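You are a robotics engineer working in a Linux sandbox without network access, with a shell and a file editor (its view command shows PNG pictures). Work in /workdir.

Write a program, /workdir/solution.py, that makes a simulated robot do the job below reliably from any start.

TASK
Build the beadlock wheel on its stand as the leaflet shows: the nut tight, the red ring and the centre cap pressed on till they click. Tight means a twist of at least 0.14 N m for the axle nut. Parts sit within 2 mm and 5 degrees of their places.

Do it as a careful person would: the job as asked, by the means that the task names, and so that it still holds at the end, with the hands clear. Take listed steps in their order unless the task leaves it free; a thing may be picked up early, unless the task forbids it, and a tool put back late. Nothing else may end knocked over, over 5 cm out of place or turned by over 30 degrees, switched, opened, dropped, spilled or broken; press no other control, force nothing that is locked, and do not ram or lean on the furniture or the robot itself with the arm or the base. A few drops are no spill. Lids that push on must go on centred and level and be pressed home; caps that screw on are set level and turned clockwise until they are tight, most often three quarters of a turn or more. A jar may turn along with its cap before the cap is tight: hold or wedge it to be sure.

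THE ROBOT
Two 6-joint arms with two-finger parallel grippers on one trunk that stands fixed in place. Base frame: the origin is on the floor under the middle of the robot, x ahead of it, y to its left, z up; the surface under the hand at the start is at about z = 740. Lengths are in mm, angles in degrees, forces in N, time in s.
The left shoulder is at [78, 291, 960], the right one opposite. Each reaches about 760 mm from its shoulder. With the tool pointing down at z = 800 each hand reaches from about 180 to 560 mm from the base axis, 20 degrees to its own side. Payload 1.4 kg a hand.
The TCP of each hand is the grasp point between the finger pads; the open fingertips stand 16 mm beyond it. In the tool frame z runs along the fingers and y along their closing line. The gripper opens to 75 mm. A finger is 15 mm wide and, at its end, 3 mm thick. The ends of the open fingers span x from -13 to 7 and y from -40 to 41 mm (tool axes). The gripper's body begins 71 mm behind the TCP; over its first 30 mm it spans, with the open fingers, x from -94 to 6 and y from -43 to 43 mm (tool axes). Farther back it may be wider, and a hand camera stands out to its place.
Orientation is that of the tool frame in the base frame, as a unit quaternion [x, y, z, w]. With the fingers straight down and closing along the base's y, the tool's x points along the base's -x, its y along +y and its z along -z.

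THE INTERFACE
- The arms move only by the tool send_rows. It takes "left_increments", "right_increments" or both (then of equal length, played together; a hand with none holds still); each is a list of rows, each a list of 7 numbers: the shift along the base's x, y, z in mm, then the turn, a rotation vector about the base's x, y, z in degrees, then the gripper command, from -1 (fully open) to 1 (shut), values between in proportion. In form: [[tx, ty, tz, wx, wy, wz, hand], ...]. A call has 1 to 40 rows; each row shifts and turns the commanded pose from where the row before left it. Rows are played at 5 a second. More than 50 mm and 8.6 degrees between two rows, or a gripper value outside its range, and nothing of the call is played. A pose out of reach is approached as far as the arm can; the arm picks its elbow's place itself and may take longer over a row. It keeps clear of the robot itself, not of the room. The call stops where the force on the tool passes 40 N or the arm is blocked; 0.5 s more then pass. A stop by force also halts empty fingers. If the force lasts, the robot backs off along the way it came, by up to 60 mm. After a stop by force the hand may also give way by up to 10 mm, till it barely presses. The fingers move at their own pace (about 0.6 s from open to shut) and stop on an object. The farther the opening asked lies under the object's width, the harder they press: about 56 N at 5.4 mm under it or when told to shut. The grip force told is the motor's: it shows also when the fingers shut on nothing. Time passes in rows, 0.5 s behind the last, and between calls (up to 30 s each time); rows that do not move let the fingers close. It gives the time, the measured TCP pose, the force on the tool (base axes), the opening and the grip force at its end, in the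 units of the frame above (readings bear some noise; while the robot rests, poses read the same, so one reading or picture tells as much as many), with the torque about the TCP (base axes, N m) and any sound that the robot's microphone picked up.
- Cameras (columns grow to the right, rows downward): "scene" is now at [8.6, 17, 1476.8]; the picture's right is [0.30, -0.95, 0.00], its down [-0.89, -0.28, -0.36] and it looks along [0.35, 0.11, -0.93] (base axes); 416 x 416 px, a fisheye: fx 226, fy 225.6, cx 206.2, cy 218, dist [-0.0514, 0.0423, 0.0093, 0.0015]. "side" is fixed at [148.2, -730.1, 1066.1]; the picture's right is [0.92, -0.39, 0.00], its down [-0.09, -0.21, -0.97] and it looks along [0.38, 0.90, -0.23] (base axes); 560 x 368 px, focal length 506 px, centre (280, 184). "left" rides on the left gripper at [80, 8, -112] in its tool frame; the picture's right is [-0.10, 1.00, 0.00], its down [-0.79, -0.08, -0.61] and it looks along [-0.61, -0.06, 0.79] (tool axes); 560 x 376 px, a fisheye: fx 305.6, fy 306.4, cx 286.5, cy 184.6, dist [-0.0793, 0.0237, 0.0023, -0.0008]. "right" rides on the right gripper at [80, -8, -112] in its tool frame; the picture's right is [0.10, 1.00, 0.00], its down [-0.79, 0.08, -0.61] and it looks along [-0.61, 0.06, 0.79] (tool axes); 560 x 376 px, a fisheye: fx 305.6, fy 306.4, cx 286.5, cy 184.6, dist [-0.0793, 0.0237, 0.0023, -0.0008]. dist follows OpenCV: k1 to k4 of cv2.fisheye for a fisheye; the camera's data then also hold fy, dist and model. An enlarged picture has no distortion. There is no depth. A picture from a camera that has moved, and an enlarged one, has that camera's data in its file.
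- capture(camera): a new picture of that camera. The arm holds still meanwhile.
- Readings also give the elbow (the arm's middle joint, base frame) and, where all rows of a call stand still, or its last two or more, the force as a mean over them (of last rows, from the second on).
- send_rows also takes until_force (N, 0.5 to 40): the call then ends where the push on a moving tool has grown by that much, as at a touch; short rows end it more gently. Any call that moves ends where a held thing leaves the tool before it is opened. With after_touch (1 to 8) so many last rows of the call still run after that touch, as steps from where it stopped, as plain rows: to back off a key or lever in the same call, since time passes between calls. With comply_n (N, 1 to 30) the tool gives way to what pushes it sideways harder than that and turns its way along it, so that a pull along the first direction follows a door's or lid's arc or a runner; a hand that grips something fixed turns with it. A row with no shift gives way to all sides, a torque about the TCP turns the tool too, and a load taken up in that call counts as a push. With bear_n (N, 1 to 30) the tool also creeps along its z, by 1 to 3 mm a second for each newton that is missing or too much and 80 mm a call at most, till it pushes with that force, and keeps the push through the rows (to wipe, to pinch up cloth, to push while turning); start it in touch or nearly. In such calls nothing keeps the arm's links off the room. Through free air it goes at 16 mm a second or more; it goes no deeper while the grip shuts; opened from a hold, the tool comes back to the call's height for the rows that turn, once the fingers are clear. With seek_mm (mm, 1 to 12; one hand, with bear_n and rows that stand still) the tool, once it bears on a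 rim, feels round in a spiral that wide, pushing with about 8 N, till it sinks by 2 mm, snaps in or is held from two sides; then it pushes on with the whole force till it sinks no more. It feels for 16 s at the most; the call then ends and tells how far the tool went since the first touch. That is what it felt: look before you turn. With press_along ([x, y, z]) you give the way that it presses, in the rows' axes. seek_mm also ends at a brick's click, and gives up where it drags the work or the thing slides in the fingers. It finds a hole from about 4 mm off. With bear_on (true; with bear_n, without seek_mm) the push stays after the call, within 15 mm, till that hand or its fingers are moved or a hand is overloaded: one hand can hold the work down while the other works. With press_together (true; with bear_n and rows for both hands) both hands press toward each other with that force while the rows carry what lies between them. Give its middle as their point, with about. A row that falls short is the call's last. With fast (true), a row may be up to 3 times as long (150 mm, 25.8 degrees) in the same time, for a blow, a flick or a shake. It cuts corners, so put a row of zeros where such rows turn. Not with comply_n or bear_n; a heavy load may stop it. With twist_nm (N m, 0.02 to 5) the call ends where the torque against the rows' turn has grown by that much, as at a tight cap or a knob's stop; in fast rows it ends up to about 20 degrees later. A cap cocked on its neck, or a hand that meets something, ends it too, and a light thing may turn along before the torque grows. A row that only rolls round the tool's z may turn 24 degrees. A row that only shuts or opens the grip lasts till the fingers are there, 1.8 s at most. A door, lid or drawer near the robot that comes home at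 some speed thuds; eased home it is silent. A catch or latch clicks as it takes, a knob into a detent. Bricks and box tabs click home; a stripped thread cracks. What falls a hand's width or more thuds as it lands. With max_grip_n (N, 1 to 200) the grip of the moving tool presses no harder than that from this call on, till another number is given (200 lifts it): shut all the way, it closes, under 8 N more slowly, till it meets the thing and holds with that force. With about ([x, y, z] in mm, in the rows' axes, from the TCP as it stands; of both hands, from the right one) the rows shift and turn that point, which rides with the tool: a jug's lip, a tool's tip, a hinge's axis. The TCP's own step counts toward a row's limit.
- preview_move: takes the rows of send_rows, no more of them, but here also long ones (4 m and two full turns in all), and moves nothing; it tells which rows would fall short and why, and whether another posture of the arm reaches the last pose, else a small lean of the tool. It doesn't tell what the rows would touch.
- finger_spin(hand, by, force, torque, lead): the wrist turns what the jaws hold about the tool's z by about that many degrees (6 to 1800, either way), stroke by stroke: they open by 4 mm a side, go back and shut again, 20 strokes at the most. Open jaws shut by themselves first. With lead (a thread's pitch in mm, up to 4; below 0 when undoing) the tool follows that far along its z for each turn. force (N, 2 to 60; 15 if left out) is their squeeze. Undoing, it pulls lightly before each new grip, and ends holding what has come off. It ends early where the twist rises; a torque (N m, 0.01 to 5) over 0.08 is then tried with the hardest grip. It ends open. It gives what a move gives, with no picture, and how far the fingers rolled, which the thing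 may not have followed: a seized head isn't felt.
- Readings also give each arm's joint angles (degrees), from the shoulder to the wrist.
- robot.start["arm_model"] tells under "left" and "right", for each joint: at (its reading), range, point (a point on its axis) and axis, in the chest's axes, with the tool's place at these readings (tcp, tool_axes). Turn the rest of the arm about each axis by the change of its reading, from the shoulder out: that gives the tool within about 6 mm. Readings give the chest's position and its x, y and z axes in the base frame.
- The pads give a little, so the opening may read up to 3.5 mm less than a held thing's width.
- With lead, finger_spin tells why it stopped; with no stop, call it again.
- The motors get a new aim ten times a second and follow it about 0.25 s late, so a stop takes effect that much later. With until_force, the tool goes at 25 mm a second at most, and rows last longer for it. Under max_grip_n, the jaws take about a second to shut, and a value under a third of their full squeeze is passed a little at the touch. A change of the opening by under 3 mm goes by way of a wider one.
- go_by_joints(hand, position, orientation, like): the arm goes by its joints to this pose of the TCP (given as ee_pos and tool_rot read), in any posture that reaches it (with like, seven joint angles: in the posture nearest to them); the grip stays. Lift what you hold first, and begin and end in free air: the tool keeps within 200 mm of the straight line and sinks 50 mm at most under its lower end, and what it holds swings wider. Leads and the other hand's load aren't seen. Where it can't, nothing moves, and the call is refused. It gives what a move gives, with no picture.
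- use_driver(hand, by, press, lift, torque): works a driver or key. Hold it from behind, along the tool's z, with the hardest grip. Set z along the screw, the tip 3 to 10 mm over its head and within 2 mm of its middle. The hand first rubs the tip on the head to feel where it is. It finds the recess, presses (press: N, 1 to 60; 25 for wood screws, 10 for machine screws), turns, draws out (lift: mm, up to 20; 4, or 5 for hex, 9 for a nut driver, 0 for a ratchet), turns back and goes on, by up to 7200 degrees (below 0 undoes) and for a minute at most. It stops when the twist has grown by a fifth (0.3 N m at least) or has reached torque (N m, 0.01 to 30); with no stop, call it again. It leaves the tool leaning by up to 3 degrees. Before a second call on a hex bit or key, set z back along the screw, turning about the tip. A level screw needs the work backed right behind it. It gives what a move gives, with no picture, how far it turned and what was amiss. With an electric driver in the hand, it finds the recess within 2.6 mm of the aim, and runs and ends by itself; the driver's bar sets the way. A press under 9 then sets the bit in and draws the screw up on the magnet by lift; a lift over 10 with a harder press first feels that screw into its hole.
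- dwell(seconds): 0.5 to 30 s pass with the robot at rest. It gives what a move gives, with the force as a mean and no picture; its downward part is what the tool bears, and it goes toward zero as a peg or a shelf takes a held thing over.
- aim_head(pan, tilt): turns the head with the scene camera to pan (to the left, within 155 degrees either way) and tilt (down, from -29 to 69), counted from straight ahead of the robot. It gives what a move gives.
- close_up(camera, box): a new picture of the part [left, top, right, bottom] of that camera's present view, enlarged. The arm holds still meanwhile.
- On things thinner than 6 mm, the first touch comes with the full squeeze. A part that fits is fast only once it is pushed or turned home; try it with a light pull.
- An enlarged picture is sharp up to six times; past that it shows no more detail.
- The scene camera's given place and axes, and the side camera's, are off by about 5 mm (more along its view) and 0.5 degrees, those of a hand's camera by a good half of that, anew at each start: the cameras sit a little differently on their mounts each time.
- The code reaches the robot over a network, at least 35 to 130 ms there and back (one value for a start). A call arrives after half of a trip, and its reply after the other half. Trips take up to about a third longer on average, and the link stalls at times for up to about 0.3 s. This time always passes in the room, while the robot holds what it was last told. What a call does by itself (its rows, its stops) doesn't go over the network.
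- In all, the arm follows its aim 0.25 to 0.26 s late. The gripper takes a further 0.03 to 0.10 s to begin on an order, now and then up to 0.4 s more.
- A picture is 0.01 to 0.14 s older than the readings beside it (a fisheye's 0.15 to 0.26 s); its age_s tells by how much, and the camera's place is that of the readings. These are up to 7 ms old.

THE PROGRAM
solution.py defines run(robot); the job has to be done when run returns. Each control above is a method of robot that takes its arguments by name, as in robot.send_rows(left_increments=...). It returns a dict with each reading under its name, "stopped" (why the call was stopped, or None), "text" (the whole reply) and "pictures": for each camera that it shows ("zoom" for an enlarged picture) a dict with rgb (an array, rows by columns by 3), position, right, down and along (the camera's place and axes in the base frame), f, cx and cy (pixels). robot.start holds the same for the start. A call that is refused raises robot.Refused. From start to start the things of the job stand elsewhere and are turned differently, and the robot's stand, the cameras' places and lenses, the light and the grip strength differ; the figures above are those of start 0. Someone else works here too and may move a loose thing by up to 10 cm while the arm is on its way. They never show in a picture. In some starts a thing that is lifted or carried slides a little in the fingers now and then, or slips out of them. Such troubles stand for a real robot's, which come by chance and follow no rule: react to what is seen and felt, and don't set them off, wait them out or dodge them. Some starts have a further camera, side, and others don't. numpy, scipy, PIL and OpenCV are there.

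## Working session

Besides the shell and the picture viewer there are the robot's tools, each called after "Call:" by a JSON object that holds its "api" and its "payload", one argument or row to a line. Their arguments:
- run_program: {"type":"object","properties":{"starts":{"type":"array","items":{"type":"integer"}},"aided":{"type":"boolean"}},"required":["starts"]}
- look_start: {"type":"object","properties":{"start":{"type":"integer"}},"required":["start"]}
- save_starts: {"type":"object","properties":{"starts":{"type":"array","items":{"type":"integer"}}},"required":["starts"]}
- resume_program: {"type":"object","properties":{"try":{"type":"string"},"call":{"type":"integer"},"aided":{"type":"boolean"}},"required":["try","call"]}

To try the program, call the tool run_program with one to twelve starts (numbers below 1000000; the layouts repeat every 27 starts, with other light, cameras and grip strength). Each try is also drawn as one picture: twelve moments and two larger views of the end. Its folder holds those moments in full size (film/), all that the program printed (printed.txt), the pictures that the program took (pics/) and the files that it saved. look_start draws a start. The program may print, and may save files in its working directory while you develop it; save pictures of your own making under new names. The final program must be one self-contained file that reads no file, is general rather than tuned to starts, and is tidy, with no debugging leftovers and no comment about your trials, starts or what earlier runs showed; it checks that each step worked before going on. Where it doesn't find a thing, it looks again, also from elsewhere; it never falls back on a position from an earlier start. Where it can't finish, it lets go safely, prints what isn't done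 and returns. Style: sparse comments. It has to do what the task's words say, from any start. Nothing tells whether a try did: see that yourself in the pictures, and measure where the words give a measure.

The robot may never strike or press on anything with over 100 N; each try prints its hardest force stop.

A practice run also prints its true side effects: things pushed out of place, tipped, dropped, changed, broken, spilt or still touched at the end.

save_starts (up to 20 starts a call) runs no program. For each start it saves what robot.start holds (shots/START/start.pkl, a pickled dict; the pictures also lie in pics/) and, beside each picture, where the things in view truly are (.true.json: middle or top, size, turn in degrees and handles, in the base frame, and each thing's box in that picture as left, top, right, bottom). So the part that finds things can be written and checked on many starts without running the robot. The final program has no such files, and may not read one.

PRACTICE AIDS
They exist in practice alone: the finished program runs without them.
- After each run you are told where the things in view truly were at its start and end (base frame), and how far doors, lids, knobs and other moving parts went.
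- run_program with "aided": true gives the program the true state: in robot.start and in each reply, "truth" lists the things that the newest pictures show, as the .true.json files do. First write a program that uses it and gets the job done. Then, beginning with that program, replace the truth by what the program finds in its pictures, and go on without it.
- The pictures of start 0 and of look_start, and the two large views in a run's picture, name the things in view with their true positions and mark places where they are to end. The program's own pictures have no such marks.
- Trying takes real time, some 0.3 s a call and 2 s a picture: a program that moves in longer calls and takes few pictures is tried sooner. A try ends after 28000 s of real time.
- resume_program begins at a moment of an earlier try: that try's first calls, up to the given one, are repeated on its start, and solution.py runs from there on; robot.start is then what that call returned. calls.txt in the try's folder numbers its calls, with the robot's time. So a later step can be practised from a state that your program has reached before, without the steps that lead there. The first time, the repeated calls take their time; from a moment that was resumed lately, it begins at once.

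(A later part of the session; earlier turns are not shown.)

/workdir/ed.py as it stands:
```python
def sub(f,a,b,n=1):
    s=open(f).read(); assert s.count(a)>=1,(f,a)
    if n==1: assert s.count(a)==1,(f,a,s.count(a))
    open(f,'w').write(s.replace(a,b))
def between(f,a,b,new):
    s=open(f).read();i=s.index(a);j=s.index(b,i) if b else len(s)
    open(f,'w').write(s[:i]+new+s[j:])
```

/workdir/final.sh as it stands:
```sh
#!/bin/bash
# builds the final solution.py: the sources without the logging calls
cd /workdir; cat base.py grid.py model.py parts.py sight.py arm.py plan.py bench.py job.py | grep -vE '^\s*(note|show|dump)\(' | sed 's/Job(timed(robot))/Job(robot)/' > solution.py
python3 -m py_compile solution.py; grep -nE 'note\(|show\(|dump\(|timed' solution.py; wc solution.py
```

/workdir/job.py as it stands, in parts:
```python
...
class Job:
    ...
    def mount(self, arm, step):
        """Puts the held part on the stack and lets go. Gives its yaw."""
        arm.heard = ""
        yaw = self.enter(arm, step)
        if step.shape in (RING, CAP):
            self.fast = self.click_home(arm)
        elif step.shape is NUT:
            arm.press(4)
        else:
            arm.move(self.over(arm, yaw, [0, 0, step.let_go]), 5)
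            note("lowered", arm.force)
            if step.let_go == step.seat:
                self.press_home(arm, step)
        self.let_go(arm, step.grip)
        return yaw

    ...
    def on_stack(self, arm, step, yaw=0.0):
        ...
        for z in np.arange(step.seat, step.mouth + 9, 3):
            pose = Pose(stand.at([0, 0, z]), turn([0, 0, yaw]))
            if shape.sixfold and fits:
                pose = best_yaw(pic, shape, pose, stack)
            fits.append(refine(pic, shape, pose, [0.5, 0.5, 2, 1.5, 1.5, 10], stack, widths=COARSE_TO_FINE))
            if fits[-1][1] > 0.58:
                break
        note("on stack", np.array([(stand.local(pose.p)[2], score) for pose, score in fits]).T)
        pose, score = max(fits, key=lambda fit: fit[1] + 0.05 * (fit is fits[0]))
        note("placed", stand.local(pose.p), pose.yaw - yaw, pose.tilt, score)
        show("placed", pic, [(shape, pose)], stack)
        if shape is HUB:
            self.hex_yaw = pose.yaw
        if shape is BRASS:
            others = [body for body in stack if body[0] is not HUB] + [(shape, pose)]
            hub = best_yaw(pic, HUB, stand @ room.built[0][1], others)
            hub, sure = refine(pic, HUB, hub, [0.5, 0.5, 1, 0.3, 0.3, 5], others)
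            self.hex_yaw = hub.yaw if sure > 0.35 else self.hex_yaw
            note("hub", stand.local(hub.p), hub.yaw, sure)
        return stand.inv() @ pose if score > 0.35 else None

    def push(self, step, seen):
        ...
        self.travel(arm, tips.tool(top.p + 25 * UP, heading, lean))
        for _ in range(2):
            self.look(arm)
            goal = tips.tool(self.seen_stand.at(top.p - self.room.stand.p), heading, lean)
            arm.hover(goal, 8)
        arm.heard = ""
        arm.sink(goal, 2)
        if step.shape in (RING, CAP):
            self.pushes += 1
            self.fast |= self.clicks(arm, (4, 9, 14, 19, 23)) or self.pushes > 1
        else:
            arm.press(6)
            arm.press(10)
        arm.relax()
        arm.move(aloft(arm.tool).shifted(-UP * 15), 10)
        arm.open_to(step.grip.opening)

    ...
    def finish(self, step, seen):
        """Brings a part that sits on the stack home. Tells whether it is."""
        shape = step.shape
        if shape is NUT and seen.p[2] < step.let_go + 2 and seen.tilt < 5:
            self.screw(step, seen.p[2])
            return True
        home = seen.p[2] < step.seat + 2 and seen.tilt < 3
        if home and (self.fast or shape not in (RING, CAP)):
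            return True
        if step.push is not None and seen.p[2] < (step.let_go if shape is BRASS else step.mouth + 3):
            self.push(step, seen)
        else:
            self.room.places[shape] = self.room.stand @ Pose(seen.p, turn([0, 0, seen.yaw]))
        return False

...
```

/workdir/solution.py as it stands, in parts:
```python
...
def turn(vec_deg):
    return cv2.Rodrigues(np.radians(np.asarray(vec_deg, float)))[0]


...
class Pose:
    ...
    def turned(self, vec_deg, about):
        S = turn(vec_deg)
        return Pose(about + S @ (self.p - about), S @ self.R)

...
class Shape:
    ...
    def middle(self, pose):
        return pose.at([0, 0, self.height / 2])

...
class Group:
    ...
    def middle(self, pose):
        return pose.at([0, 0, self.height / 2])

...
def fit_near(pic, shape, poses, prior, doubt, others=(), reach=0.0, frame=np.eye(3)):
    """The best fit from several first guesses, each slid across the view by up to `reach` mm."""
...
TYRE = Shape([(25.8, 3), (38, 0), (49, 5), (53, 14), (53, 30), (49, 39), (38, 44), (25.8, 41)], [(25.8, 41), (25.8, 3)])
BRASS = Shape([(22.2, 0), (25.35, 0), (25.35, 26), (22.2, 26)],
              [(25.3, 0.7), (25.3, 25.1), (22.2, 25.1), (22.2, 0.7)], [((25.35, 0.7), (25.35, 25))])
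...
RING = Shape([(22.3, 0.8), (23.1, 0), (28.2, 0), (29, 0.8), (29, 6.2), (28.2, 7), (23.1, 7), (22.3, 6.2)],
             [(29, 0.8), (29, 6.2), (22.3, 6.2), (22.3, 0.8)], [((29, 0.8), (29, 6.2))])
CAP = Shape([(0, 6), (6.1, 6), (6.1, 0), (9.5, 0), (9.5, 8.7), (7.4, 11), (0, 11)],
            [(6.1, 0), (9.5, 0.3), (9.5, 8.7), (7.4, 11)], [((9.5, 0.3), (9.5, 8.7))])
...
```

```bash
cd /workdir && python3 - <<'EOF'
from ed import *
sub('job.py','''        pose, score = max(fits, key=lambda fit: fit[1] + 0.05 * (fit is fits[0]))
''','''        pose, score = max(fits, key=lambda fit: fit[1] + 0.05 * (fit is fits[0]))
        if score < 0.58:
            tipped = [pose.turned(turn([0, 0, toward]) @ [0, 8, 0], shape.middle(pose)) for toward in range(0, 360, 60)]
            askew, merit = fit_near(pic, shape, tipped, None, [4, 4, 3, 6, 6, 5], stack, 8)
            if merit > max(score + 0.25, 0.6):
                pose, score = askew, merit
''')
sub('job.py','''        if step.shape in (RING, CAP):
            self.pushes += 1
''','''        self.pushes += 1
        if step.shape in (RING, CAP):
''')
sub('job.py','''        if step.push is not None and seen.p[2] < (step.let_go if shape is BRASS else step.mouth + 3):
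''','''        jammed = shape is TYRE and self.pushes > 1
        if step.push is not None and not jammed and seen.p[2] < (step.let_go if shape is BRASS else step.mouth + 3):
''')
EOF
./final.sh; diff bk53/solution.py solution.py; python3 -m pyflakes solution.py 2>/dev/null
```

```text
  2112  13222 103420 solution.py
722a723,747
> def find_tyre(pic, near, reach, room):
>     """The best match for the tyre, flat or propped, within `reach` of a pose, by its black outline and its bore."""
>     px = pic.f[0] / np.linalg.norm(near.p - pic.p)
>     light = cv2.GaussianBlur(np.log(pic.rgb + np.float32(6)) @ np.float32([-0.5, 0, 1.5]), (0, 0), px)
>     skin = np.vstack([circle(r, z, gap=7)[:, :3] for r, z in TYRE.section])
> 
>     def contrast(pose, band):
>         pts, middle = pose.at(skin), TYRE.middle(pose)
>         rim = pts[cv2.convexHull(pic.pixels(pts).astype(np.float32), returnPoints=False)[:, 0]] - middle
>         uv, ok = pic.in_view(np.vstack([middle + rim * size for size in (1 + band, 1 - band, 0.65, 0.3)]))
>         outside, inside, *core = pic.sample(light, uv.reshape(4, -1, 2))
>         rises = np.tanh(2 * (outside - np.maximum(inside, np.max(core, axis=0) - 0.3)))[ok.reshape(4, -1).all(0)]
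>         return rises.sum() / max(len(rises), 0.7 * len(rim))
> 
>     steps = np.arange(-(reach // 8), reach // 8 + 1) * 8
>     spots = [near.shifted([x, y, 0]) for x, y in itertools.product(steps, steps) if np.hypot(x, y) <= reach]
>     spots += [Pose([*spot.p[:2], TABLE + 28], spot.R) for spot in spots if room.by_stand(spot.p, 60)]
>     best = max(spots, key=lambda spot: contrast(spot, 0.2)), 0.0
>     for guess in attitudes(TYRE, [TYRE.middle(best[0])], range(0, 41, 8)):
>         pose, score = fit_near(pic, TYRE, [guess], None, [6, 6, 6, 8, 8, 0], room.besides(TYRE), 14)
>         if TYRE.levels(pose)[0] > TABLE - 7:
>             best = max(best, (pose, score * contrast(pose, 0.1) / 0.55), key=lambda fit: fit[1])
>     return best
> 
> 
1373c1398,1401
<         if pose.tilt < 0.1:
---
>         by_outline = shape is TYRE and shape in room.handled
>         if by_outline and reach > 10:
>             pose, score = find_tyre(pic, pose, reach, room)
>         elif pose.tilt < 0.1:
1378c1406
<             if reach > 10:
---
>             if reach > 10 and not by_outline:
1383c1411
<         return pose if score > (0.3 if has_colour(pic, shape, pose) else 0.4) else None
---
>         return pose if score > (0.3 if by_outline or has_colour(pic, shape, pose) else 0.4) else None
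1392a1421,1423
>         if shape is TYRE and shape in self.room.handled:
>             pose, score = find_tyre(pic, Pose(point), 130, self.room)
>             return self.locate(arm, shape, pose, 24) if score > 0.15 else None
1665c1696
<         room.handled |= {shape} - {TYRE}
---
>         room.handled.add(shape)
1833a1865,1869
>         if score < 0.58:
>             tipped = [pose.turned(turn([0, 0, toward]) @ [0, 8, 0], shape.middle(pose)) for toward in range(0, 360, 60)]
>             askew, merit = fit_near(pic, shape, tipped, None, [4, 4, 3, 6, 6, 5], stack, 8)
>             if merit > max(score + 0.25, 0.6):
>                 pose, score = askew, merit
1864a1901
>         self.pushes += 1
1866d1902
<             self.pushes += 1
1971c2007,2008
<         if step.push is not None and seen.p[2] < (step.let_go if shape is BRASS else step.mouth + 3):
---
>         jammed = shape is TYRE and self.pushes > 1
>         if step.push is not None and not jammed and seen.p[2] < (step.let_go if shape is BRASS else step.mouth + 3):
```

Call:
{"api": "run_program", "payload": {
  "starts": [250,251,252,253,254,255,256,257,258,259]
}}

```text
start 250: the program ran to its end; ended at 737 s after 497 calls; force stops 0; side effects: none; picture: runs/058_start250/film.png
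truly, at the start (base frame, mm): hexagon hub middle [485.0, -81.0, 758.0], turned -61.0 degrees; back rim half middle [301.0, 45.0, 748.0], turned 126.0 degrees; brass weight ring middle [394.0, 136.0, 753.0], turned -19.0 degrees; crawler tyre middle [645.0, 83.0, 762.0], turned -133.0 degrees; front rim half middle [251.0, -89.0, 753.0], turned 172.0 degrees; axle nut middle [569.0, 198.0, 748.0], turned 88.0 degrees; beadlock ring middle [586.0, -56.0, 743.0], turned 58.0 degrees; centre cap middle [368.0, -158.0, 745.0], turned 112.0 degrees; printed bumper middle [202.0, -180.0, 749.0], turned -51.0 degrees; wheel stand middle [481.0, 35.0, 776.0], turned -135.0 degrees; brown mailer left inner wall middle [108.0, -248.0, 741.0], turned to -0.0 degrees (shut 90.0, open 0.0); wheel leaflet middle [713.0, -190.0, 873.0], turned -138.0 degrees; brown mailer left lid wing middle [163.0, -420.0, 741.0], turned to 0.0 degrees (shut 90.0, open 0.0)
truly, at the end (base frame, mm): hexagon hub middle [481.0, 35.0, 784.0], turned 52.0 degrees; back rim half middle [481.0, 35.0, 765.0], turned -73.0 degrees; brass weight ring middle [480.0, 35.0, 782.0], turned 44.0 degrees; crawler tyre middle [481.0, 35.0, 781.0], turned -111.0 degrees; front rim half middle [481.0, 35.0, 796.0], turned -11.0 degrees; axle nut middle [481.0, 35.0, 810.0], turned -5.0 degrees; beadlock ring middle [481.0, 35.0, 808.0], turned 166.0 degrees; centre cap middle [481.0, 35.0, 819.0], turned 137.0 degrees; brown mailer left lid wing middle [163.0, -420.0, 741.0], turned to 0.0 degrees (shut 90.0, open 0.0); brown mailer left inner wall middle [108.0, -248.0, 741.0], turned to -0.0 degrees (shut 90.0, open 0.0); printed bumper middle [202.0, -180.0, 749.0], turned -51.0 degrees; brown mailer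 lid middle [93.0, -489.0, 741.0], turned to -0.0 degrees (shut 90.0, open 0.0); brown mailer back wall middle [37.0, -433.0, 741.0], turned to -0.0 degrees (shut 90.0, open 0.0); brown mailer tuck flap middle [146.0, -542.0, 741.0], turned to -0.0 degrees (shut 90.0, open 0.0); brown mailer middle [-20.0, -376.0, 741.0], turned -135.0 degrees; brown mailer front wall middle [-77.0, -319.0, 741.0], turned to 0.0 degrees (shut 90.0, open 0.0)
truly, parts that move: brown mailer left inner wall turns from 90 (shut) to 0 (open) degrees: -0 at the start, -0 to -0 on the way, -0 at the end; brown mailer left lid wing turns from 90 (shut) to 0 (open) degrees: 0 at the start, 0 to 0 on the way, 0 at the end; door lever turns from 0 (shut) to 40 (open) degrees: -0 at the start, -0 to -0 on the way, -0 at the end; door turns from 0 (shut) to 100 (open) degrees: 0 at the start, 0 to 0 on the way, 0 at the end; brown mailer lid turns from 90 (shut) to 0 (open) degrees: -0 at the start, -0 to -0 on the way, -0 at the end; brown mailer tuck flap turns from 90 (shut) to 0 (open) degrees: -0 at the start, -0 to -0 on the way, -0 at the end; brown mailer front wall turns from 90 (shut) to 0 (open) degrees: 0 at the start, 0 to 0 on the way, 0 at the end; brown mailer left back ear turns from 90 (shut) to 0 (open) degrees: 0 at the start, 0 to 0 on the way, 0 at the end
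The wheel is built.

start 251: the program ran to its end; ended at 775 s after 539 calls; force stops 0; side effects: none; picture: runs/058_start251/film.png
truly, at the start (base frame, mm): hexagon hub middle [314.0, -200.0, 758.0], turned 93.0 degrees; back rim half middle [566.0, 71.0, 748.0], turned 0.0 degrees; brass weight ring middle [431.0, -27.0, 753.0], turned 107.0 degrees; crawler tyre middle [717.0, -43.0, 762.0], turned -49.0 degrees; front rim half middle [450.0, -158.0, 753.0], turned 134.0 degrees; axle nut middle [677.0, -154.0, 748.0], turned 44.0 degrees; beadlock ring middle [460.0, -293.0, 743.0], turned 138.0 degrees; centre cap middle [340.0, -150.0, 745.0], turned 173.0 degrees; printed bumper middle [272.0, -322.0, 749.0], turned -51.0 degrees; door middle [404.0, 617.0, 999.0], turned to 0.0 degrees (shut 0.0, open 100.0); brown mailer left inner wall middle [179.0, -389.0, 741.0], turned to -0.0 degrees (shut 90.0, open 0.0); brown mailer left wall top middle [157.0, -412.0, 741.0], turned to -0.0 degrees (shut 90.0, open 0.0); door lever middle [609.0, 412.0, 1021.0], turned to -0.0 degrees (shut 0.0, open 40.0); brown mailer left back ear middle [183.0, -498.0, 741.0], turned to 0.0 degrees (shut 90.0, open 0.0); brown mailer left outer wall middle [134.0, -435.0, 741.0], turned to -0.0 degrees (shut 90.0, open 0.0); brown mailer left lid wing middle [233.0, -561.0, 741.0], turned to 0.0 degrees (shut 90.0, open 0.0)
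truly, at the end (base frame, mm): hexagon hub middle [551.0, -106.0, 784.0], turned 65.0 degrees; back rim half middle [551.0, -106.0, 765.0], turned 0.0 degrees; brass weight ring middle [551.0, -106.0, 782.0], turned 131.0 degrees; crawler tyre middle [551.0, -106.0, 781.0], turned 26.0 degrees; front rim half middle [551.0, -106.0, 796.0], turned -175.0 degrees; axle nut middle [552.0, -106.0, 810.0], turned -98.0 degrees; beadlock ring middle [551.0, -106.0, 808.0], turned 159.0 degrees; centre cap middle [552.0, -106.0, 819.0], turned 167.0 degrees; printed bumper middle [272.0, -322.0, 749.0], turned -51.0 degrees; brown mailer left inner wall middle [179.0, -389.0, 741.0], turned to -0.0 degrees (shut 90.0, open 0.0); brown mailer left wall top middle [157.0, -412.0, 741.0], turned to -0.0 degrees (shut 90.0, open 0.0); brown mailer left outer wall middle [134.0, -435.0, 741.0], turned to -0.0 degrees (shut 90.0, open 0.0); brown mailer left back ear middle [183.0, -498.0, 741.0], turned to 0.0 degrees (shut 90.0, open 0.0); door middle [404.0, 617.0, 999.0], turned to 0.0 degrees (shut 0.0, open 100.0); brown mailer left lid wing middle [233.0, -561.0, 741.0], turned to 0.0 degrees (shut 90.0, open 0.0); brown mailer middle [51.0, -518.0, 741.0], turned -135.0 degrees
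truly, parts that move: door turns from 0 (shut) to 100 (open) degrees: 0 at the start, 0 to 0 on the way, 0 at the end; brown mailer left inner wall turns from 90 (shut) to 0 (open) degrees: -0 at the start, -0 to -0 on the way, -0 at the end; brown mailer left wall top turns from 90 (shut) to 0 (open) degrees: -0 at the start, -0 to -0 on the way, -0 at the end; door lever turns from 0 (shut) to 40 (open) degrees: -0 at the start, -0 to -0 on the way, -0 at the end; brown mailer left back ear turns from 90 (shut) to 0 (open) degrees: 0 at the start, 0 to 0 on the way, 0 at the end; brown mailer left outer wall turns from 90 (shut) to 0 (open) degrees: -0 at the start, -0 to -0 on the way, -0 at the end; brown mailer left lid wing turns from 90 (shut) to 0 (open) degrees: 0 at the start, 0 to 0 on the way, 0 at the end
The wheel is built.

start 252: the program ran to its end; ended at 677 s after 481 calls; force stops 0; side effects: none; picture: runs/058_start252/film.png
truly, at the start (base frame, mm): hexagon hub middle [606.0, 6.0, 758.0], turned 71.0 degrees; back rim half middle [499.0, -127.0, 748.0], turned -134.0 degrees; brass weight ring middle [452.0, 197.0, 753.0], turned -115.0 degrees; crawler tyre middle [659.0, 103.0, 762.0], turned -124.0 degrees; front rim half middle [417.0, -174.0, 753.0], turned -95.0 degrees; axle nut middle [561.0, -53.0, 748.0], turned 150.0 degrees; beadlock ring middle [350.0, -50.0, 743.0], turned -52.0 degrees; centre cap middle [423.0, 142.0, 745.0], turned -32.0 degrees; printed bumper middle [202.0, -180.0, 749.0], turned -51.0 degrees; door lever middle [538.0, 554.0, 1021.0], turned to -0.0 degrees (shut 0.0, open 40.0); door middle [334.0, 758.0, 999.0], turned to 0.0 degrees (shut 0.0, open 100.0); brown mailer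 left inner wall middle [108.0, -248.0, 741.0], turned to -0.0 degrees (shut 90.0, open 0.0); wheel stand middle [481.0, 35.0, 776.0], turned -135.0 degrees; wheel leaflet middle [603.0, -257.0, 873.0], turned -138.0 degrees; brown mailer left lid wing middle [163.0, -420.0, 741.0], turned to 0.0 degrees (shut 90.0, open 0.0)
truly, at the end (base frame, mm): hexagon hub middle [481.0, 35.0, 784.0], turned 85.0 degrees; back rim half middle [481.0, 35.0, 765.0], turned -40.0 degrees; brass weight ring middle [481.0, 35.0, 782.0], turned -78.0 degrees; crawler tyre middle [481.0, 35.0, 781.0], turned -124.0 degrees; front rim half middle [481.0, 35.0, 796.0], turned -36.0 degrees; axle nut middle [481.0, 35.0, 810.0], turned 100.0 degrees; beadlock ring middle [481.0, 35.0, 808.0], turned -33.0 degrees; centre cap middle [481.0, 35.0, 819.0], turned -42.0 degrees; brown mailer left lid wing middle [163.0, -420.0, 741.0], turned to 0.0 degrees (shut 90.0, open 0.0); printed bumper middle [202.0, -180.0, 749.0], turned -51.0 degrees; brown mailer lid middle [93.0, -489.0, 741.0], turned to -0.0 degrees (shut 90.0, open 0.0); brown mailer back wall middle [37.0, -433.0, 741.0], turned to -0.0 degrees (shut 90.0, open 0.0); brown mailer tuck flap middle [146.0, -542.0, 741.0], turned to -0.0 degrees (shut 90.0, open 0.0); brown mailer middle [-20.0, -376.0, 741.0], turned -135.0 degrees; mailer leaflet middle [275.0, -671.0, 873.0], turned -135.0 degrees; brown mailer front wall middle [-77.0, -319.0, 741.0], turned to 0.0 degrees (shut 90.0, open 0.0)
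truly, parts that move: door lever turns from 0 (shut) to 40 (open) degrees: -0 at the start, -0 to -0 on the way, -0 at the end; door turns from 0 (shut) to 100 (open) degrees: 0 at the start, 0 to 0 on the way, 0 at the end; brown mailer left inner wall turns from 90 (shut) to 0 (open) degrees: -0 at the start, -0 to -0 on the way, -0 at the end; brown mailer left lid wing turns from 90 (shut) to 0 (open) degrees: 0 at the start, 0 to 0 on the way, 0 at the end; brown mailer lid turns from 90 (shut) to 0 (open) degrees: -0 at the start, -0 to -0 on the way, -0 at the end; brown mailer tuck flap turns from 90 (shut) to 0 (open) degrees: -0 at the start, -0 to -0 on the way, -0 at the end; brown mailer front wall turns from 90 (shut) to 0 (open) degrees: 0 at the start, 0 to 0 on the way, 0 at the end; brown mailer back wall turns from 90 (shut) to 0 (open) degrees: -0 at the start, -0 to -0 on the way, -0 at the end
The wheel is built.

start 253: the program ran to its end; ended at 728 s after 507 calls; force stops 0; side effects: none; picture: runs/058_start253/film.png
truly, at the start (base frame, mm): hexagon hub middle [325.0, 96.0, 758.0], turned -35.0 degrees; back rim half middle [330.0, 304.0, 748.0], turned -2.0 degrees; brass weight ring middle [406.0, 156.0, 753.0], turned -72.0 degrees; crawler tyre middle [465.0, 294.0, 762.0], turned 65.0 degrees; front rim half middle [424.0, -166.0, 753.0], turned -13.0 degrees; axle nut middle [606.0, 267.0, 748.0], turned -78.0 degrees; beadlock ring middle [504.0, -27.0, 743.0], turned -105.0 degrees; centre cap middle [619.0, 1.0, 745.0], turned 2.0 degrees; wheel stand middle [515.0, 115.0, 776.0], turned -90.0 degrees; printed bumper middle [470.0, -235.0, 749.0], turned -6.0 degrees; brown mailer left inner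 wall middle [452.0, -349.0, 741.0], turned to -0.0 degrees (shut 90.0, open 0.0); door lever middle [189.0, 522.0, 1021.0], turned to -0.0 degrees (shut 0.0, open 40.0); brown mailer left wall top middle [452.0, -380.0, 741.0], turned to -0.0 degrees (shut 90.0, open 0.0); brown mailer left front ear middle [373.0, -423.0, 741.0], turned to -0.0 degrees (shut 90.0, open 0.0); brown mailer left outer wall middle [452.0, -413.0, 741.0], turned to -0.0 degrees (shut 90.0, open 0.0); brown mailer left back ear middle [531.0, -423.0, 741.0], turned to 0.0 degrees (shut 90.0, open 0.0)
truly, at the end (base frame, mm): hexagon hub middle [515.0, 115.0, 784.0], turned 174.0 degrees; back rim half middle [515.0, 115.0, 765.0], turned 169.0 degrees; brass weight ring middle [515.0, 114.0, 782.0], turned 56.0 degrees; crawler tyre middle [515.0, 115.0, 781.0], turned 162.0 degrees; front rim half middle [515.0, 115.0, 796.0], turned 173.0 degrees; axle nut middle [515.0, 115.0, 810.0], turned -154.0 degrees; beadlock ring middle [515.0, 115.0, 808.0], turned -91.0 degrees; centre cap middle [515.0, 115.0, 819.0], turned -30.0 degrees; door lever middle [189.0, 522.0, 1021.0], turned to -0.0 degrees (shut 0.0, open 40.0); brown mailer left front ear middle [373.0, -423.0, 741.0], turned to -0.0 degrees (shut 90.0, open 0.0); brown mailer left inner wall middle [452.0, -349.0, 741.0], turned to -0.0 degrees (shut 90.0, open 0.0); brown mailer left wall top middle [452.0, -380.0, 741.0], turned to -0.0 degrees (shut 90.0, open 0.0); brown mailer left outer wall middle [452.0, -413.0, 741.0], turned to -0.0 degrees (shut 90.0, open 0.0); brown mailer front wall middle [372.0, -530.0, 741.0], turned to 0.0 degrees (shut 90.0, open 0.0); door middle [-100.0, 522.0, 999.0], turned to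 0.0 degrees (shut 0.0, open 100.0); printed bumper middle [470.0, -235.0, 749.0], turned -6.0 degrees
truly, parts that move: brown mailer left inner wall turns from 90 (shut) to 0 (open) degrees: -0 at the start, -0 to -0 on the way, -0 at the end; door lever turns from 0 (shut) to 40 (open) degrees: -0 at the start, -0 to -0 on the way, -0 at the end; brown mailer left wall top turns from 90 (shut) to 0 (open) degrees: -0 at the start, -0 to -0 on the way, -0 at the end; brown mailer left front ear turns from 90 (shut) to 0 (open) degrees: -0 at the start, -0 to -0 on the way, -0 at the end; brown mailer left outer wall turns from 90 (shut) to 0 (open) degrees: -0 at the start, -0 to -0 on the way, -0 at the end; brown mailer left back ear turns from 90 (shut) to 0 (open) degrees: 0 at the start, 0 to 0 on the way, 0 at the end; door turns from 0 (shut) to 100 (open) degrees: 0 at the start, 0 to 0 on the way, 0 at the end; brown mailer front wall turns from 90 (shut) to 0 (open) degrees: 0 at the start, 0 to 0 on the way, 0 at the end
The wheel is built.

start 254: the program ran to its end; ended at 683 s after 461 calls; force stops 0; side effects: none; picture: runs/058_start254/film.png
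truly, at the start (base frame, mm): hexagon hub middle [261.0, -179.0, 758.0], turned -118.0 degrees; back rim half middle [584.0, -115.0, 748.0], turned -93.0 degrees; brass weight ring middle [554.0, 170.0, 753.0], turned 24.0 degrees; crawler tyre middle [683.0, 8.0, 762.0], turned -125.0 degrees; front rim half middle [326.0, 20.0, 753.0], turned 3.0 degrees; axle nut middle [479.0, 119.0, 748.0], turned -32.0 degrees; beadlock ring middle [416.0, -200.0, 743.0], turned -113.0 degrees; centre cap middle [599.0, 71.0, 745.0], turned -143.0 degrees; printed bumper middle [202.0, -251.0, 749.0], turned -51.0 degrees; wheel stand middle [481.0, -35.0, 776.0], turned -135.0 degrees; brown mailer left inner wall middle [108.0, -319.0, 741.0], turned to -0.0 degrees (shut 90.0, open 0.0); wheel leaflet middle [637.0, -303.0, 873.0], turned -136.0 degrees; door lever middle [538.0, 483.0, 1021.0], turned to -0.0 degrees (shut 0.0, open 40.0); brown mailer left lid wing middle [163.0, -490.0, 741.0], turned to 0.0 degrees (shut 90.0, open 0.0)
truly, at the end (base frame, mm): hexagon hub middle [481.0, -35.0, 784.0], turned -22.0 degrees; back rim half middle [481.0, -35.0, 765.0], turned -86.0 degrees; brass weight ring middle [480.0, -36.0, 782.0], turned 13.0 degrees; crawler tyre middle [481.0, -35.0, 781.0], turned -57.0 degrees; front rim half middle [481.0, -35.0, 796.0], turned -26.0 degrees; axle nut middle [481.0, -35.0, 810.0], turned -116.0 degrees; beadlock ring middle [481.0, -35.0, 808.0], turned -96.0 degrees; centre cap middle [481.0, -35.0, 819.0], turned -159.0 degrees; printed bumper middle [202.0, -251.0, 749.0], turned -51.0 degrees; brown mailer left inner wall middle [108.0, -319.0, 741.0], turned to -0.0 degrees (shut 90.0, open 0.0); brown mailer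 left lid wing middle [163.0, -490.0, 741.0], turned to 0.0 degrees (shut 90.0, open 0.0); door lever middle [538.0, 483.0, 1021.0], turned to -0.0 degrees (shut 0.0, open 40.0); brown mailer back wall middle [37.0, -504.0, 741.0], turned to -0.0 degrees (shut 90.0, open 0.0); brown mailer lid middle [93.0, -560.0, 741.0], turned to -0.0 degrees (shut 90.0, open 0.0); brown mailer middle [-20.0, -447.0, 741.0], turned -135.0 degrees; door middle [334.0, 687.0, 999.0], turned to 0.0 degrees (shut 0.0, open 100.0)
truly, parts that move: brown mailer left inner wall turns from 90 (shut) to 0 (open) degrees: -0 at the start, -0 to -0 on the way, -0 at the end; door lever turns from 0 (shut) to 40 (open) degrees: -0 at the start, -0 to -0 on the way, -0 at the end; brown mailer left lid wing turns from 90 (shut) to 0 (open) degrees: 0 at the start, 0 to 0 on the way, 0 at the end; door turns from 0 (shut) to 100 (open) degrees: 0 at the start, 0 to 0 on the way, 0 at the end; brown mailer back wall turns from 90 (shut) to 0 (open) degrees: -0 at the start, -0 to -0 on the way, -0 at the end; brown mailer lid turns from 90 (shut) to 0 (open) degrees: -0 at the start, -0 to -0 on the way, -0 at the end; brown mailer left wall top turns from 90 (shut) to 0 (open) degrees: -0 at the start, -0 to -0 on the way, -0 at the end; brown mailer left outer wall turns from 90 (shut) to 0 (open) degrees: -0 at the start, -0 to -0 on the way, -0 at the end
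The wheel is built.

start 255: the program ran to its end; ended at 633 s after 447 calls; force stops 0; side effects: none; picture: runs/058_start255/film.png
truly, at the start (base frame, mm): hexagon hub middle [503.0, 151.0, 758.0], turned 29.0 degrees; back rim half middle [600.0, 161.0, 748.0], turned -175.0 degrees; brass weight ring middle [441.0, 109.0, 753.0], turned 72.0 degrees; crawler tyre middle [683.0, 67.0, 762.0], turned 155.0 degrees; front rim half middle [361.0, 18.0, 753.0], turned -27.0 degrees; axle nut middle [337.0, -192.0, 748.0], turned -151.0 degrees; beadlock ring middle [328.0, -95.0, 743.0], turned -91.0 degrees; centre cap middle [519.0, -125.0, 745.0], turned -18.0 degrees; printed bumper middle [237.0, -216.0, 749.0], turned -51.0 degrees; brown mailer left inner wall middle [144.0, -283.0, 741.0], turned to -0.0 degrees (shut 90.0, open 0.0); wheel stand middle [516.0, 0.0, 776.0], turned -135.0 degrees; door lever middle [573.0, 519.0, 1021.0], turned to -0.0 degrees (shut 0.0, open 40.0); brown mailer left back ear middle [147.0, -392.0, 741.0], turned to 0.0 degrees (shut 90.0, open 0.0)
truly, at the end (base frame, mm): hexagon hub middle [516.0, 0.0, 784.0], turned 54.0 degrees; back rim half middle [516.0, 0.0, 765.0], turned 169.0 degrees; brass weight ring middle [516.0, 0.0, 782.0], turned 90.0 degrees; crawler tyre middle [516.0, 0.0, 781.0], turned 149.0 degrees; front rim half middle [516.0, 0.0, 796.0], turned -6.0 degrees; axle nut middle [516.0, 0.0, 810.0], turned 169.0 degrees; beadlock ring middle [516.0, 0.0, 808.0], turned -68.0 degrees; centre cap middle [516.0, 0.0, 819.0], turned -5.0 degrees; brown mailer left inner wall middle [144.0, -283.0, 741.0], turned to -0.0 degrees (shut 90.0, open 0.0); printed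 bumper middle [237.0, -216.0, 749.0], turned -51.0 degrees; brown mailer left lid wing middle [198.0, -455.0, 741.0], turned to 0.0 degrees (shut 90.0, open 0.0); brown mailer back wall middle [73.0, -469.0, 741.0], turned to -0.0 degrees (shut 90.0, open 0.0); brown mailer lid middle [128.0, -524.0, 741.0], turned to -0.0 degrees (shut 90.0, open 0.0); brown mailer middle [16.0, -412.0, 741.0], turned -135.0 degrees; brown mailer tuck flap middle [181.0, -577.0, 741.0], turned to -0.0 degrees (shut 90.0, open 0.0); brown mailer front wall middle [-41.0, -355.0, 741.0], turned to 0.0 degrees (shut 90.0, open 0.0)
truly, parts that move: brown mailer left inner wall turns from 90 (shut) to 0 (open) degrees: -0 at the start, -0 to -0 on the way, -0 at the end; door lever turns from 0 (shut) to 40 (open) degrees: -0 at the start, -0 to -0 on the way, -0 at the end; brown mailer left back ear turns from 90 (shut) to 0 (open) degrees: 0 at the start, 0 to 0 on the way, 0 at the end; door turns from 0 (shut) to 100 (open) degrees: 0 at the start, 0 to 0 on the way, 0 at the end; brown mailer left lid wing turns from 90 (shut) to 0 (open) degrees: 0 at the start, 0 to 0 on the way, 0 at the end; brown mailer back wall turns from 90 (shut) to 0 (open) degrees: -0 at the start, -0 to -0 on the way, -0 at the end; brown mailer lid turns from 90 (shut) to 0 (open) degrees: -0 at the start, -0 to -0 on the way, -0 at the end; brown mailer tuck flap turns from 90 (shut) to 0 (open) degrees: -0 at the start, -0 to -0 on the way, -0 at the end
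The wheel is built.

start 256: the program ran to its end; ended at 659 s after 456 calls; force stops 0; side effects: none; picture: runs/058_start256/film.png
truly, at the start (base frame, mm): hexagon hub middle [209.0, -135.0, 758.0], turned 57.0 degrees; back rim half middle [477.0, 163.0, 748.0], turned 47.0 degrees; brass weight ring middle [528.0, -81.0, 753.0], turned 79.0 degrees; crawler tyre middle [615.0, 14.0, 762.0], turned -163.0 degrees; front rim half middle [392.0, -193.0, 753.0], turned 35.0 degrees; axle nut middle [415.0, 125.0, 748.0], turned -81.0 degrees; beadlock ring middle [280.0, 8.0, 743.0], turned 49.0 degrees; centre cap middle [313.0, 112.0, 745.0], turned -76.0 degrees; wheel leaflet middle [560.0, -321.0, 873.0], turned -131.0 degrees; printed bumper middle [131.0, -251.0, 749.0], turned -51.0 degrees; wheel stand middle [410.0, -35.0, 776.0], turned -135.0 degrees
truly, at the end (base frame, mm): hexagon hub middle [410.0, -35.0, 784.0], turned -3.0 degrees; back rim half middle [410.0, -35.0, 765.0], turned 172.0 degrees; brass weight ring middle [410.0, -36.0, 782.0], turned -131.0 degrees; crawler tyre middle [410.0, -35.0, 781.0], turned -78.0 degrees; front rim half middle [410.0, -36.0, 796.0], turned 176.0 degrees; axle nut middle [410.0, -35.0, 810.0], turned -158.0 degrees; beadlock ring middle [410.0, -36.0, 808.0], turned 32.0 degrees; centre cap middle [410.0, -35.0, 819.0], turned -97.0 degrees; printed bumper middle [131.0, -251.0, 749.0], turned -51.0 degrees; door lever middle [467.0, 483.0, 1021.0], turned to -0.0 degrees (shut 0.0, open 40.0); brown mailer left lid wing middle [92.0, -490.0, 741.0], turned to 0.0 degrees (shut 90.0, open 0.0); door middle [263.0, 687.0, 999.0], turned to 0.0 degrees (shut 0.0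, open 100.0); wheel leaflet middle [560.0, -321.0, 873.0], turned -131.0 degrees; brown mailer lid middle [22.0, -560.0, 741.0], turned to -0.0 degrees (shut 90.0, open 0.0); brown mailer back wall middle [-33.0, -504.0, 741.0], turned to -0.0 degrees (shut 90.0, open 0.0); brown mailer tuck flap middle [75.0, -613.0, 741.0], turned to -0.0 degrees (shut 90.0, open 0.0)
truly, parts that move: door lever turns from 0 (shut) to 40 (open) degrees: -0 at the start, -0 to -0 on the way, -0 at the end; door turns from 0 (shut) to 100 (open) degrees: 0 at the start, 0 to 0 on the way, 0 at the end; brown mailer lid turns from 90 (shut) to 0 (open) degrees: -0 at the start, -0 to -0 on the way, -0 at the end; brown mailer back wall turns from 90 (shut) to 0 (open) degrees: -0 at the start, -0 to -0 on the way, -0 at the end; brown mailer tuck flap turns from 90 (shut) to 0 (open) degrees: -0 at the start, -0 to -0 on the way, -0 at the end; brown mailer front wall turns from 90 (shut) to 0 (open) degrees: 0 at the start, 0 to 0 on the way, 0 at the end; brown mailer left lid wing turns from 90 (shut) to 0 (open) degrees: 0 at the start, 0 to 0 on the way, 0 at the end
The wheel is built.

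start 257: the program ran to its end; ended at 694 s after 460 calls; force stops 0; side effects: none; picture: runs/058_start257/film.png
truly, at the start (base frame, mm): hexagon hub middle [494.0, 89.0, 758.0], turned 180.0 degrees; back rim half middle [332.0, -6.0, 748.0], turned -158.0 degrees; brass weight ring middle [423.0, 112.0, 753.0], turned 161.0 degrees; crawler tyre middle [626.0, 52.0, 762.0], turned -157.0 degrees; front rim half middle [432.0, -185.0, 753.0], turned -141.0 degrees; axle nut middle [391.0, 29.0, 748.0], turned -155.0 degrees; beadlock ring middle [310.0, -195.0, 743.0], turned 89.0 degrees; centre cap middle [479.0, 186.0, 745.0], turned 36.0 degrees; door middle [334.0, 687.0, 999.0], turned to 0.0 degrees (shut 0.0, open 100.0); printed bumper middle [202.0, -251.0, 749.0], turned -51.0 degrees; door lever middle [538.0, 483.0, 1021.0], turned to -0.0 degrees (shut 0.0, open 40.0); wheel stand middle [481.0, -35.0, 776.0], turned -135.0 degrees; brown mailer left inner wall middle [108.0, -319.0, 741.0], turned to -0.0 degrees (shut 90.0, open 0.0); wheel leaflet middle [677.0, -228.0, 873.0], turned -144.0 degrees; brown mailer left lid wing middle [163.0, -490.0, 741.0], turned to 0.0 degrees (shut 90.0, open 0.0)
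truly, at the end (base frame, mm): hexagon hub middle [481.0, -36.0, 784.0], turned 148.0 degrees; back rim half middle [481.0, -36.0, 765.0], turned -157.0 degrees; brass weight ring middle [481.0, -36.0, 782.0], turned 144.0 degrees; crawler tyre middle [481.0, -36.0, 781.0], turned 170.0 degrees; front rim half middle [480.0, -36.0, 796.0], turned -93.0 degrees; axle nut middle [481.0, -35.0, 810.0], turned 137.0 degrees; beadlock ring middle [480.0, -36.0, 808.0], turned 39.0 degrees; centre cap middle [481.0, -35.0, 819.0], turned 14.0 degrees; printed bumper middle [202.0, -251.0, 749.0], turned -51.0 degrees; brown mailer left lid wing middle [163.0, -490.0, 741.0], turned to 0.0 degrees (shut 90.0, open 0.0); door lever middle [538.0, 483.0, 1021.0], turned to -0.0 degrees (shut 0.0, open 40.0); brown mailer back wall middle [37.0, -504.0, 741.0], turned to -0.0 degrees (shut 90.0, open 0.0); brown mailer middle [-20.0, -447.0, 741.0], turned -135.0 degrees; brown mailer lid middle [93.0, -560.0, 741.0], turned to -0.0 degrees (shut 90.0, open 0.0); door middle [334.0, 687.0, 999.0], turned to 0.0 degrees (shut 0.0, open 100.0); brown mailer front wall middle [-77.0, -390.0, 741.0], turned to 0.0 degrees (shut 90.0, open 0.0)
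truly, parts that move: door turns from 0 (shut) to 100 (open) degrees: 0 at the start, 0 to 0 on the way, 0 at the end; door lever turns from 0 (shut) to 40 (open) degrees: -0 at the start, -0 to -0 on the way, -0 at the end; brown mailer left inner wall turns from 90 (shut) to 0 (open) degrees: -0 at the start, -0 to -0 on the way, -0 at the end; brown mailer left lid wing turns from 90 (shut) to 0 (open) degrees: 0 at the start, 0 to 0 on the way, 0 at the end; brown mailer back wall turns from 90 (shut) to 0 (open) degrees: -0 at the start, -0 to -0 on the way, -0 at the end; brown mailer lid turns from 90 (shut) to 0 (open) degrees: -0 at the start, -0 to -0 on the way, -0 at the end; brown mailer front wall turns from 90 (shut) to 0 (open) degrees: 0 at the start, 0 to 0 on the way, 0 at the end
The wheel is built.

start 258: the program ran to its end; ended at 705 s after 473 calls; force stops 0; side effects: none; picture: runs/058_start258/film.png
truly, at the start (base frame, mm): hexagon hub middle [494.0, 189.0, 758.0], turned -135.0 degrees; back rim half middle [352.0, 89.0, 748.0], turned 46.0 degrees; brass weight ring middle [255.0, 59.0, 753.0], turned -13.0 degrees; crawler tyre middle [571.0, 51.0, 762.0], turned -98.0 degrees; front rim half middle [348.0, -203.0, 753.0], turned 1.0 degrees; axle nut middle [293.0, -85.0, 748.0], turned 38.0 degrees; beadlock ring middle [208.0, -98.0, 743.0], turned 150.0 degrees; centre cap middle [460.0, 140.0, 745.0], turned 48.0 degrees; wheel stand middle [410.0, -35.0, 776.0], turned -135.0 degrees; wheel leaflet middle [588.0, -285.0, 873.0], turned -139.0 degrees; printed bumper middle [131.0, -251.0, 749.0], turned -51.0 degrees; door lever middle [467.0, 483.0, 1021.0], turned to -0.0 degrees (shut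 0.0, open 40.0)
truly, at the end (base frame, mm): hexagon hub middle [410.0, -35.0, 784.0], turned -39.0 degrees; back rim half middle [410.0, -35.0, 765.0], turned 136.0 degrees; brass weight ring middle [410.0, -35.0, 782.0], turned 67.0 degrees; crawler tyre middle [410.0, -35.0, 781.0], turned -24.0 degrees; front rim half middle [410.0, -35.0, 796.0], turned 139.0 degrees; axle nut middle [410.0, -35.0, 810.0], turned -35.0 degrees; beadlock ring middle [410.0, -35.0, 808.0], turned 69.0 degrees; centre cap middle [410.0, -35.0, 819.0], turned 27.0 degrees; printed bumper middle [131.0, -251.0, 749.0], turned -51.0 degrees; door lever middle [467.0, 483.0, 1021.0], turned to -0.0 degrees (shut 0.0, open 40.0); brown mailer left lid wing middle [92.0, -490.0, 741.0], turned to 0.0 degrees (shut 90.0, open 0.0); door middle [263.0, 687.0, 999.0], turned to 0.0 degrees (shut 0.0, open 100.0); brown mailer lid middle [22.0, -560.0, 741.0], turned to -0.0 degrees (shut 90.0, open 0.0); brown mailer back wall middle [-33.0, -504.0, 741.0], turned to -0.0 degrees (shut 90.0, open 0.0); brown mailer tuck flap middle [75.0, -613.0, 741.0], turned to -0.0 degrees (shut 90.0, open 0.0); brown mailer middle [-91.0, -447.0, 741.0], turned -135.0 degrees
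truly, parts that move: door lever turns from 0 (shut) to 40 (open) degrees: -0 at the start, -0 to -0 on the way, -0 at the end; door turns from 0 (shut) to 100 (open) degrees: 0 at the start, 0 to 0 on the way, 0 at the end; brown mailer lid turns from 90 (shut) to 0 (open) degrees: -0 at the start, -0 to -0 on the way, -0 at the end; brown mailer back wall turns from 90 (shut) to 0 (open) degrees: -0 at the start, -0 to -0 on the way, -0 at the end; brown mailer tuck flap turns from 90 (shut) to 0 (open) degrees: -0 at the start, -0 to -0 on the way, -0 at the end; brown mailer front wall turns from 90 (shut) to 0 (open) degrees: 0 at the start, 0 to 0 on the way, 0 at the end; brown mailer left lid wing turns from 90 (shut) to 0 (open) degrees: 0 at the start, 0 to 0 on the way, 0 at the end
The wheel is built.

start 259: the program ran to its end; ended at 588 s after 423 calls; force stops 0; side effects: none; picture: runs/058_start259/film.png
truly, at the start (base frame, mm): hexagon hub middle [311.0, 55.0, 758.0], turned -11.0 degrees; back rim half middle [515.0, 283.0, 748.0], turned 17.0 degrees; brass weight ring middle [462.0, 197.0, 753.0], turned -122.0 degrees; crawler tyre middle [612.0, 133.0, 762.0], turned -71.0 degrees; front rim half middle [414.0, -96.0, 753.0], turned 25.0 degrees; axle nut middle [368.0, 7.0, 748.0], turned -91.0 degrees; beadlock ring middle [274.0, -122.0, 743.0], turned -118.0 degrees; centre cap middle [443.0, 132.0, 745.0], turned 110.0 degrees; printed bumper middle [202.0, -180.0, 749.0], turned -51.0 degrees; door lever middle [538.0, 554.0, 1021.0], turned to -0.0 degrees (shut 0.0, open 40.0); wheel stand middle [481.0, 35.0, 776.0], turned -135.0 degrees; door middle [334.0, 758.0, 999.0], turned to 0.0 degrees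 (shut 0.0, open 100.0); wheel leaflet middle [595.0, -239.0, 873.0], turned -138.0 degrees; brown mailer left inner wall middle [108.0, -248.0, 741.0], turned to -0.0 degrees (shut 90.0, open 0.0); brown mailer left lid wing middle [163.0, -420.0, 741.0], turned to 0.0 degrees (shut 90.0, open 0.0)
truly, at the end (base frame, mm): hexagon hub middle [481.0, 36.0, 784.0], turned -81.0 degrees; back rim half middle [481.0, 36.0, 765.0], turned -146.0 degrees; brass weight ring middle [481.0, 35.0, 782.0], turned 104.0 degrees; crawler tyre middle [481.0, 36.0, 781.0], turned 137.0 degrees; front rim half middle [481.0, 36.0, 796.0], turned -83.0 degrees; axle nut middle [481.0, 35.0, 810.0], turned -138.0 degrees; beadlock ring middle [481.0, 36.0, 808.0], turned -72.0 degrees; centre cap middle [481.0, 35.0, 819.0], turned 132.0 degrees; brown mailer left lid wing middle [163.0, -420.0, 741.0], turned to 0.0 degrees (shut 90.0, open 0.0); printed bumper middle [202.0, -180.0, 749.0], turned -51.0 degrees; brown mailer lid middle [93.0, -489.0, 741.0], turned to -0.0 degrees (shut 90.0, open 0.0); brown mailer back wall middle [37.0, -433.0, 741.0], turned to -0.0 degrees (shut 90.0, open 0.0); brown mailer tuck flap middle [146.0, -542.0, 741.0], turned to -0.0 degrees (shut 90.0, open 0.0); brown mailer middle [-20.0, -376.0, 741.0], turned -135.0 degrees; brown mailer front wall middle [-77.0, -319.0, 741.0], turned to 0.0 degrees (shut 90.0, open 0.0); mailer leaflet middle [275.0, -671.0, 873.0], turned -135.0 degrees
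truly, parts that move: door lever turns from 0 (shut) to 40 (open) degrees: -0 at the start, -0 to -0 on the way, -0 at the end; door turns from 0 (shut) to 100 (open) degrees: 0 at the start, 0 to 0 on the way, 0 at the end; brown mailer left inner wall turns from 90 (shut) to 0 (open) degrees: -0 at the start, -0 to -0 on the way, -0 at the end; brown mailer left lid wing turns from 90 (shut) to 0 (open) degrees: 0 at the start, 0 to 0 on the way, 0 at the end; brown mailer lid turns from 90 (shut) to 0 (open) degrees: -0 at the start, -0 to -0 on the way, -0 at the end; brown mailer tuck flap turns from 90 (shut) to 0 (open) degrees: -0 at the start, -0 to -0 on the way, -0 at the end; brown mailer front wall turns from 90 (shut) to 0 (open) degrees: 0 at the start, 0 to 0 on the way, 0 at the end; brown mailer left back ear turns from 90 (shut) to 0 (open) degrees: 0 at the start, 0 to 0 on the way, 0 at the end
The wheel is built.
```

```bash
cd /workdir && mkdir -p bk58 && cp base.py grid.py model.py parts.py sight.py arm.py plan.py bench.py job.py solution.py bk58/ && cmp solution.py runs/058_start259/solution.py && echo "same as tried"; for d in runs/058_start*; do echo $d $(grep go_by_joints $d/calls.txt | tr '\n' ';'); done
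python3 - <<'EOF'
import glob,os,cv2,numpy as np
ims=[]
for d in sorted(glob.glob('/workdir/runs/058_start*')):
    f=max(glob.glob(d+'/pics/*_zoom.png'),key=lambda p:int(os.path.basename(p).split('_')[0]))
    a=cv2.resize(cv2.imread(f),(280,280));b=cv2.resize(cv2.imread(sorted(glob.glob(d+'/film/*.png'))[-1]),(280,280))
    cv2.putText(a,d[-3:],(4,18),0,.6,(0,255,255),2);ims.append(np.vstack([a,b]))
cv2.imwrite('/workdir/v/a.png',np.vstack([np.hstack(ims[:5]),np.hstack(ims[5:])]))
EOF
grep -nE 'open\(|imwrite|pickle|truth|note\(|show\(' solution.py; grep -n 'print(' solution.py
```

```text
same as tried
runs/058_start250 329 446.2 s go_by_joints;335 459.7 s go_by_joints;346 485.2 s go_by_joints;381 563.2 s go_by_joints;
runs/058_start251 354 466.5 s go_by_joints;365 488.2 s go_by_joints;371 499.3 s go_by_joints;377 510.4 s go_by_joints;405 565.3 s go_by_joints;418 587.8 s go_by_joints;
runs/058_start252
runs/058_start253
runs/058_start254
runs/058_start255
runs/058_start256
runs/058_start257
runs/058_start258
runs/058_start259
2093:                print("A part could not be put down:", trouble)
2099:            print("The hand could not be taken away:", trouble)
2109:        print("The wheel is built.")
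2111:        print("Not done: %s (%s)." % (", ".join(step.name for step in todo), trouble))
```

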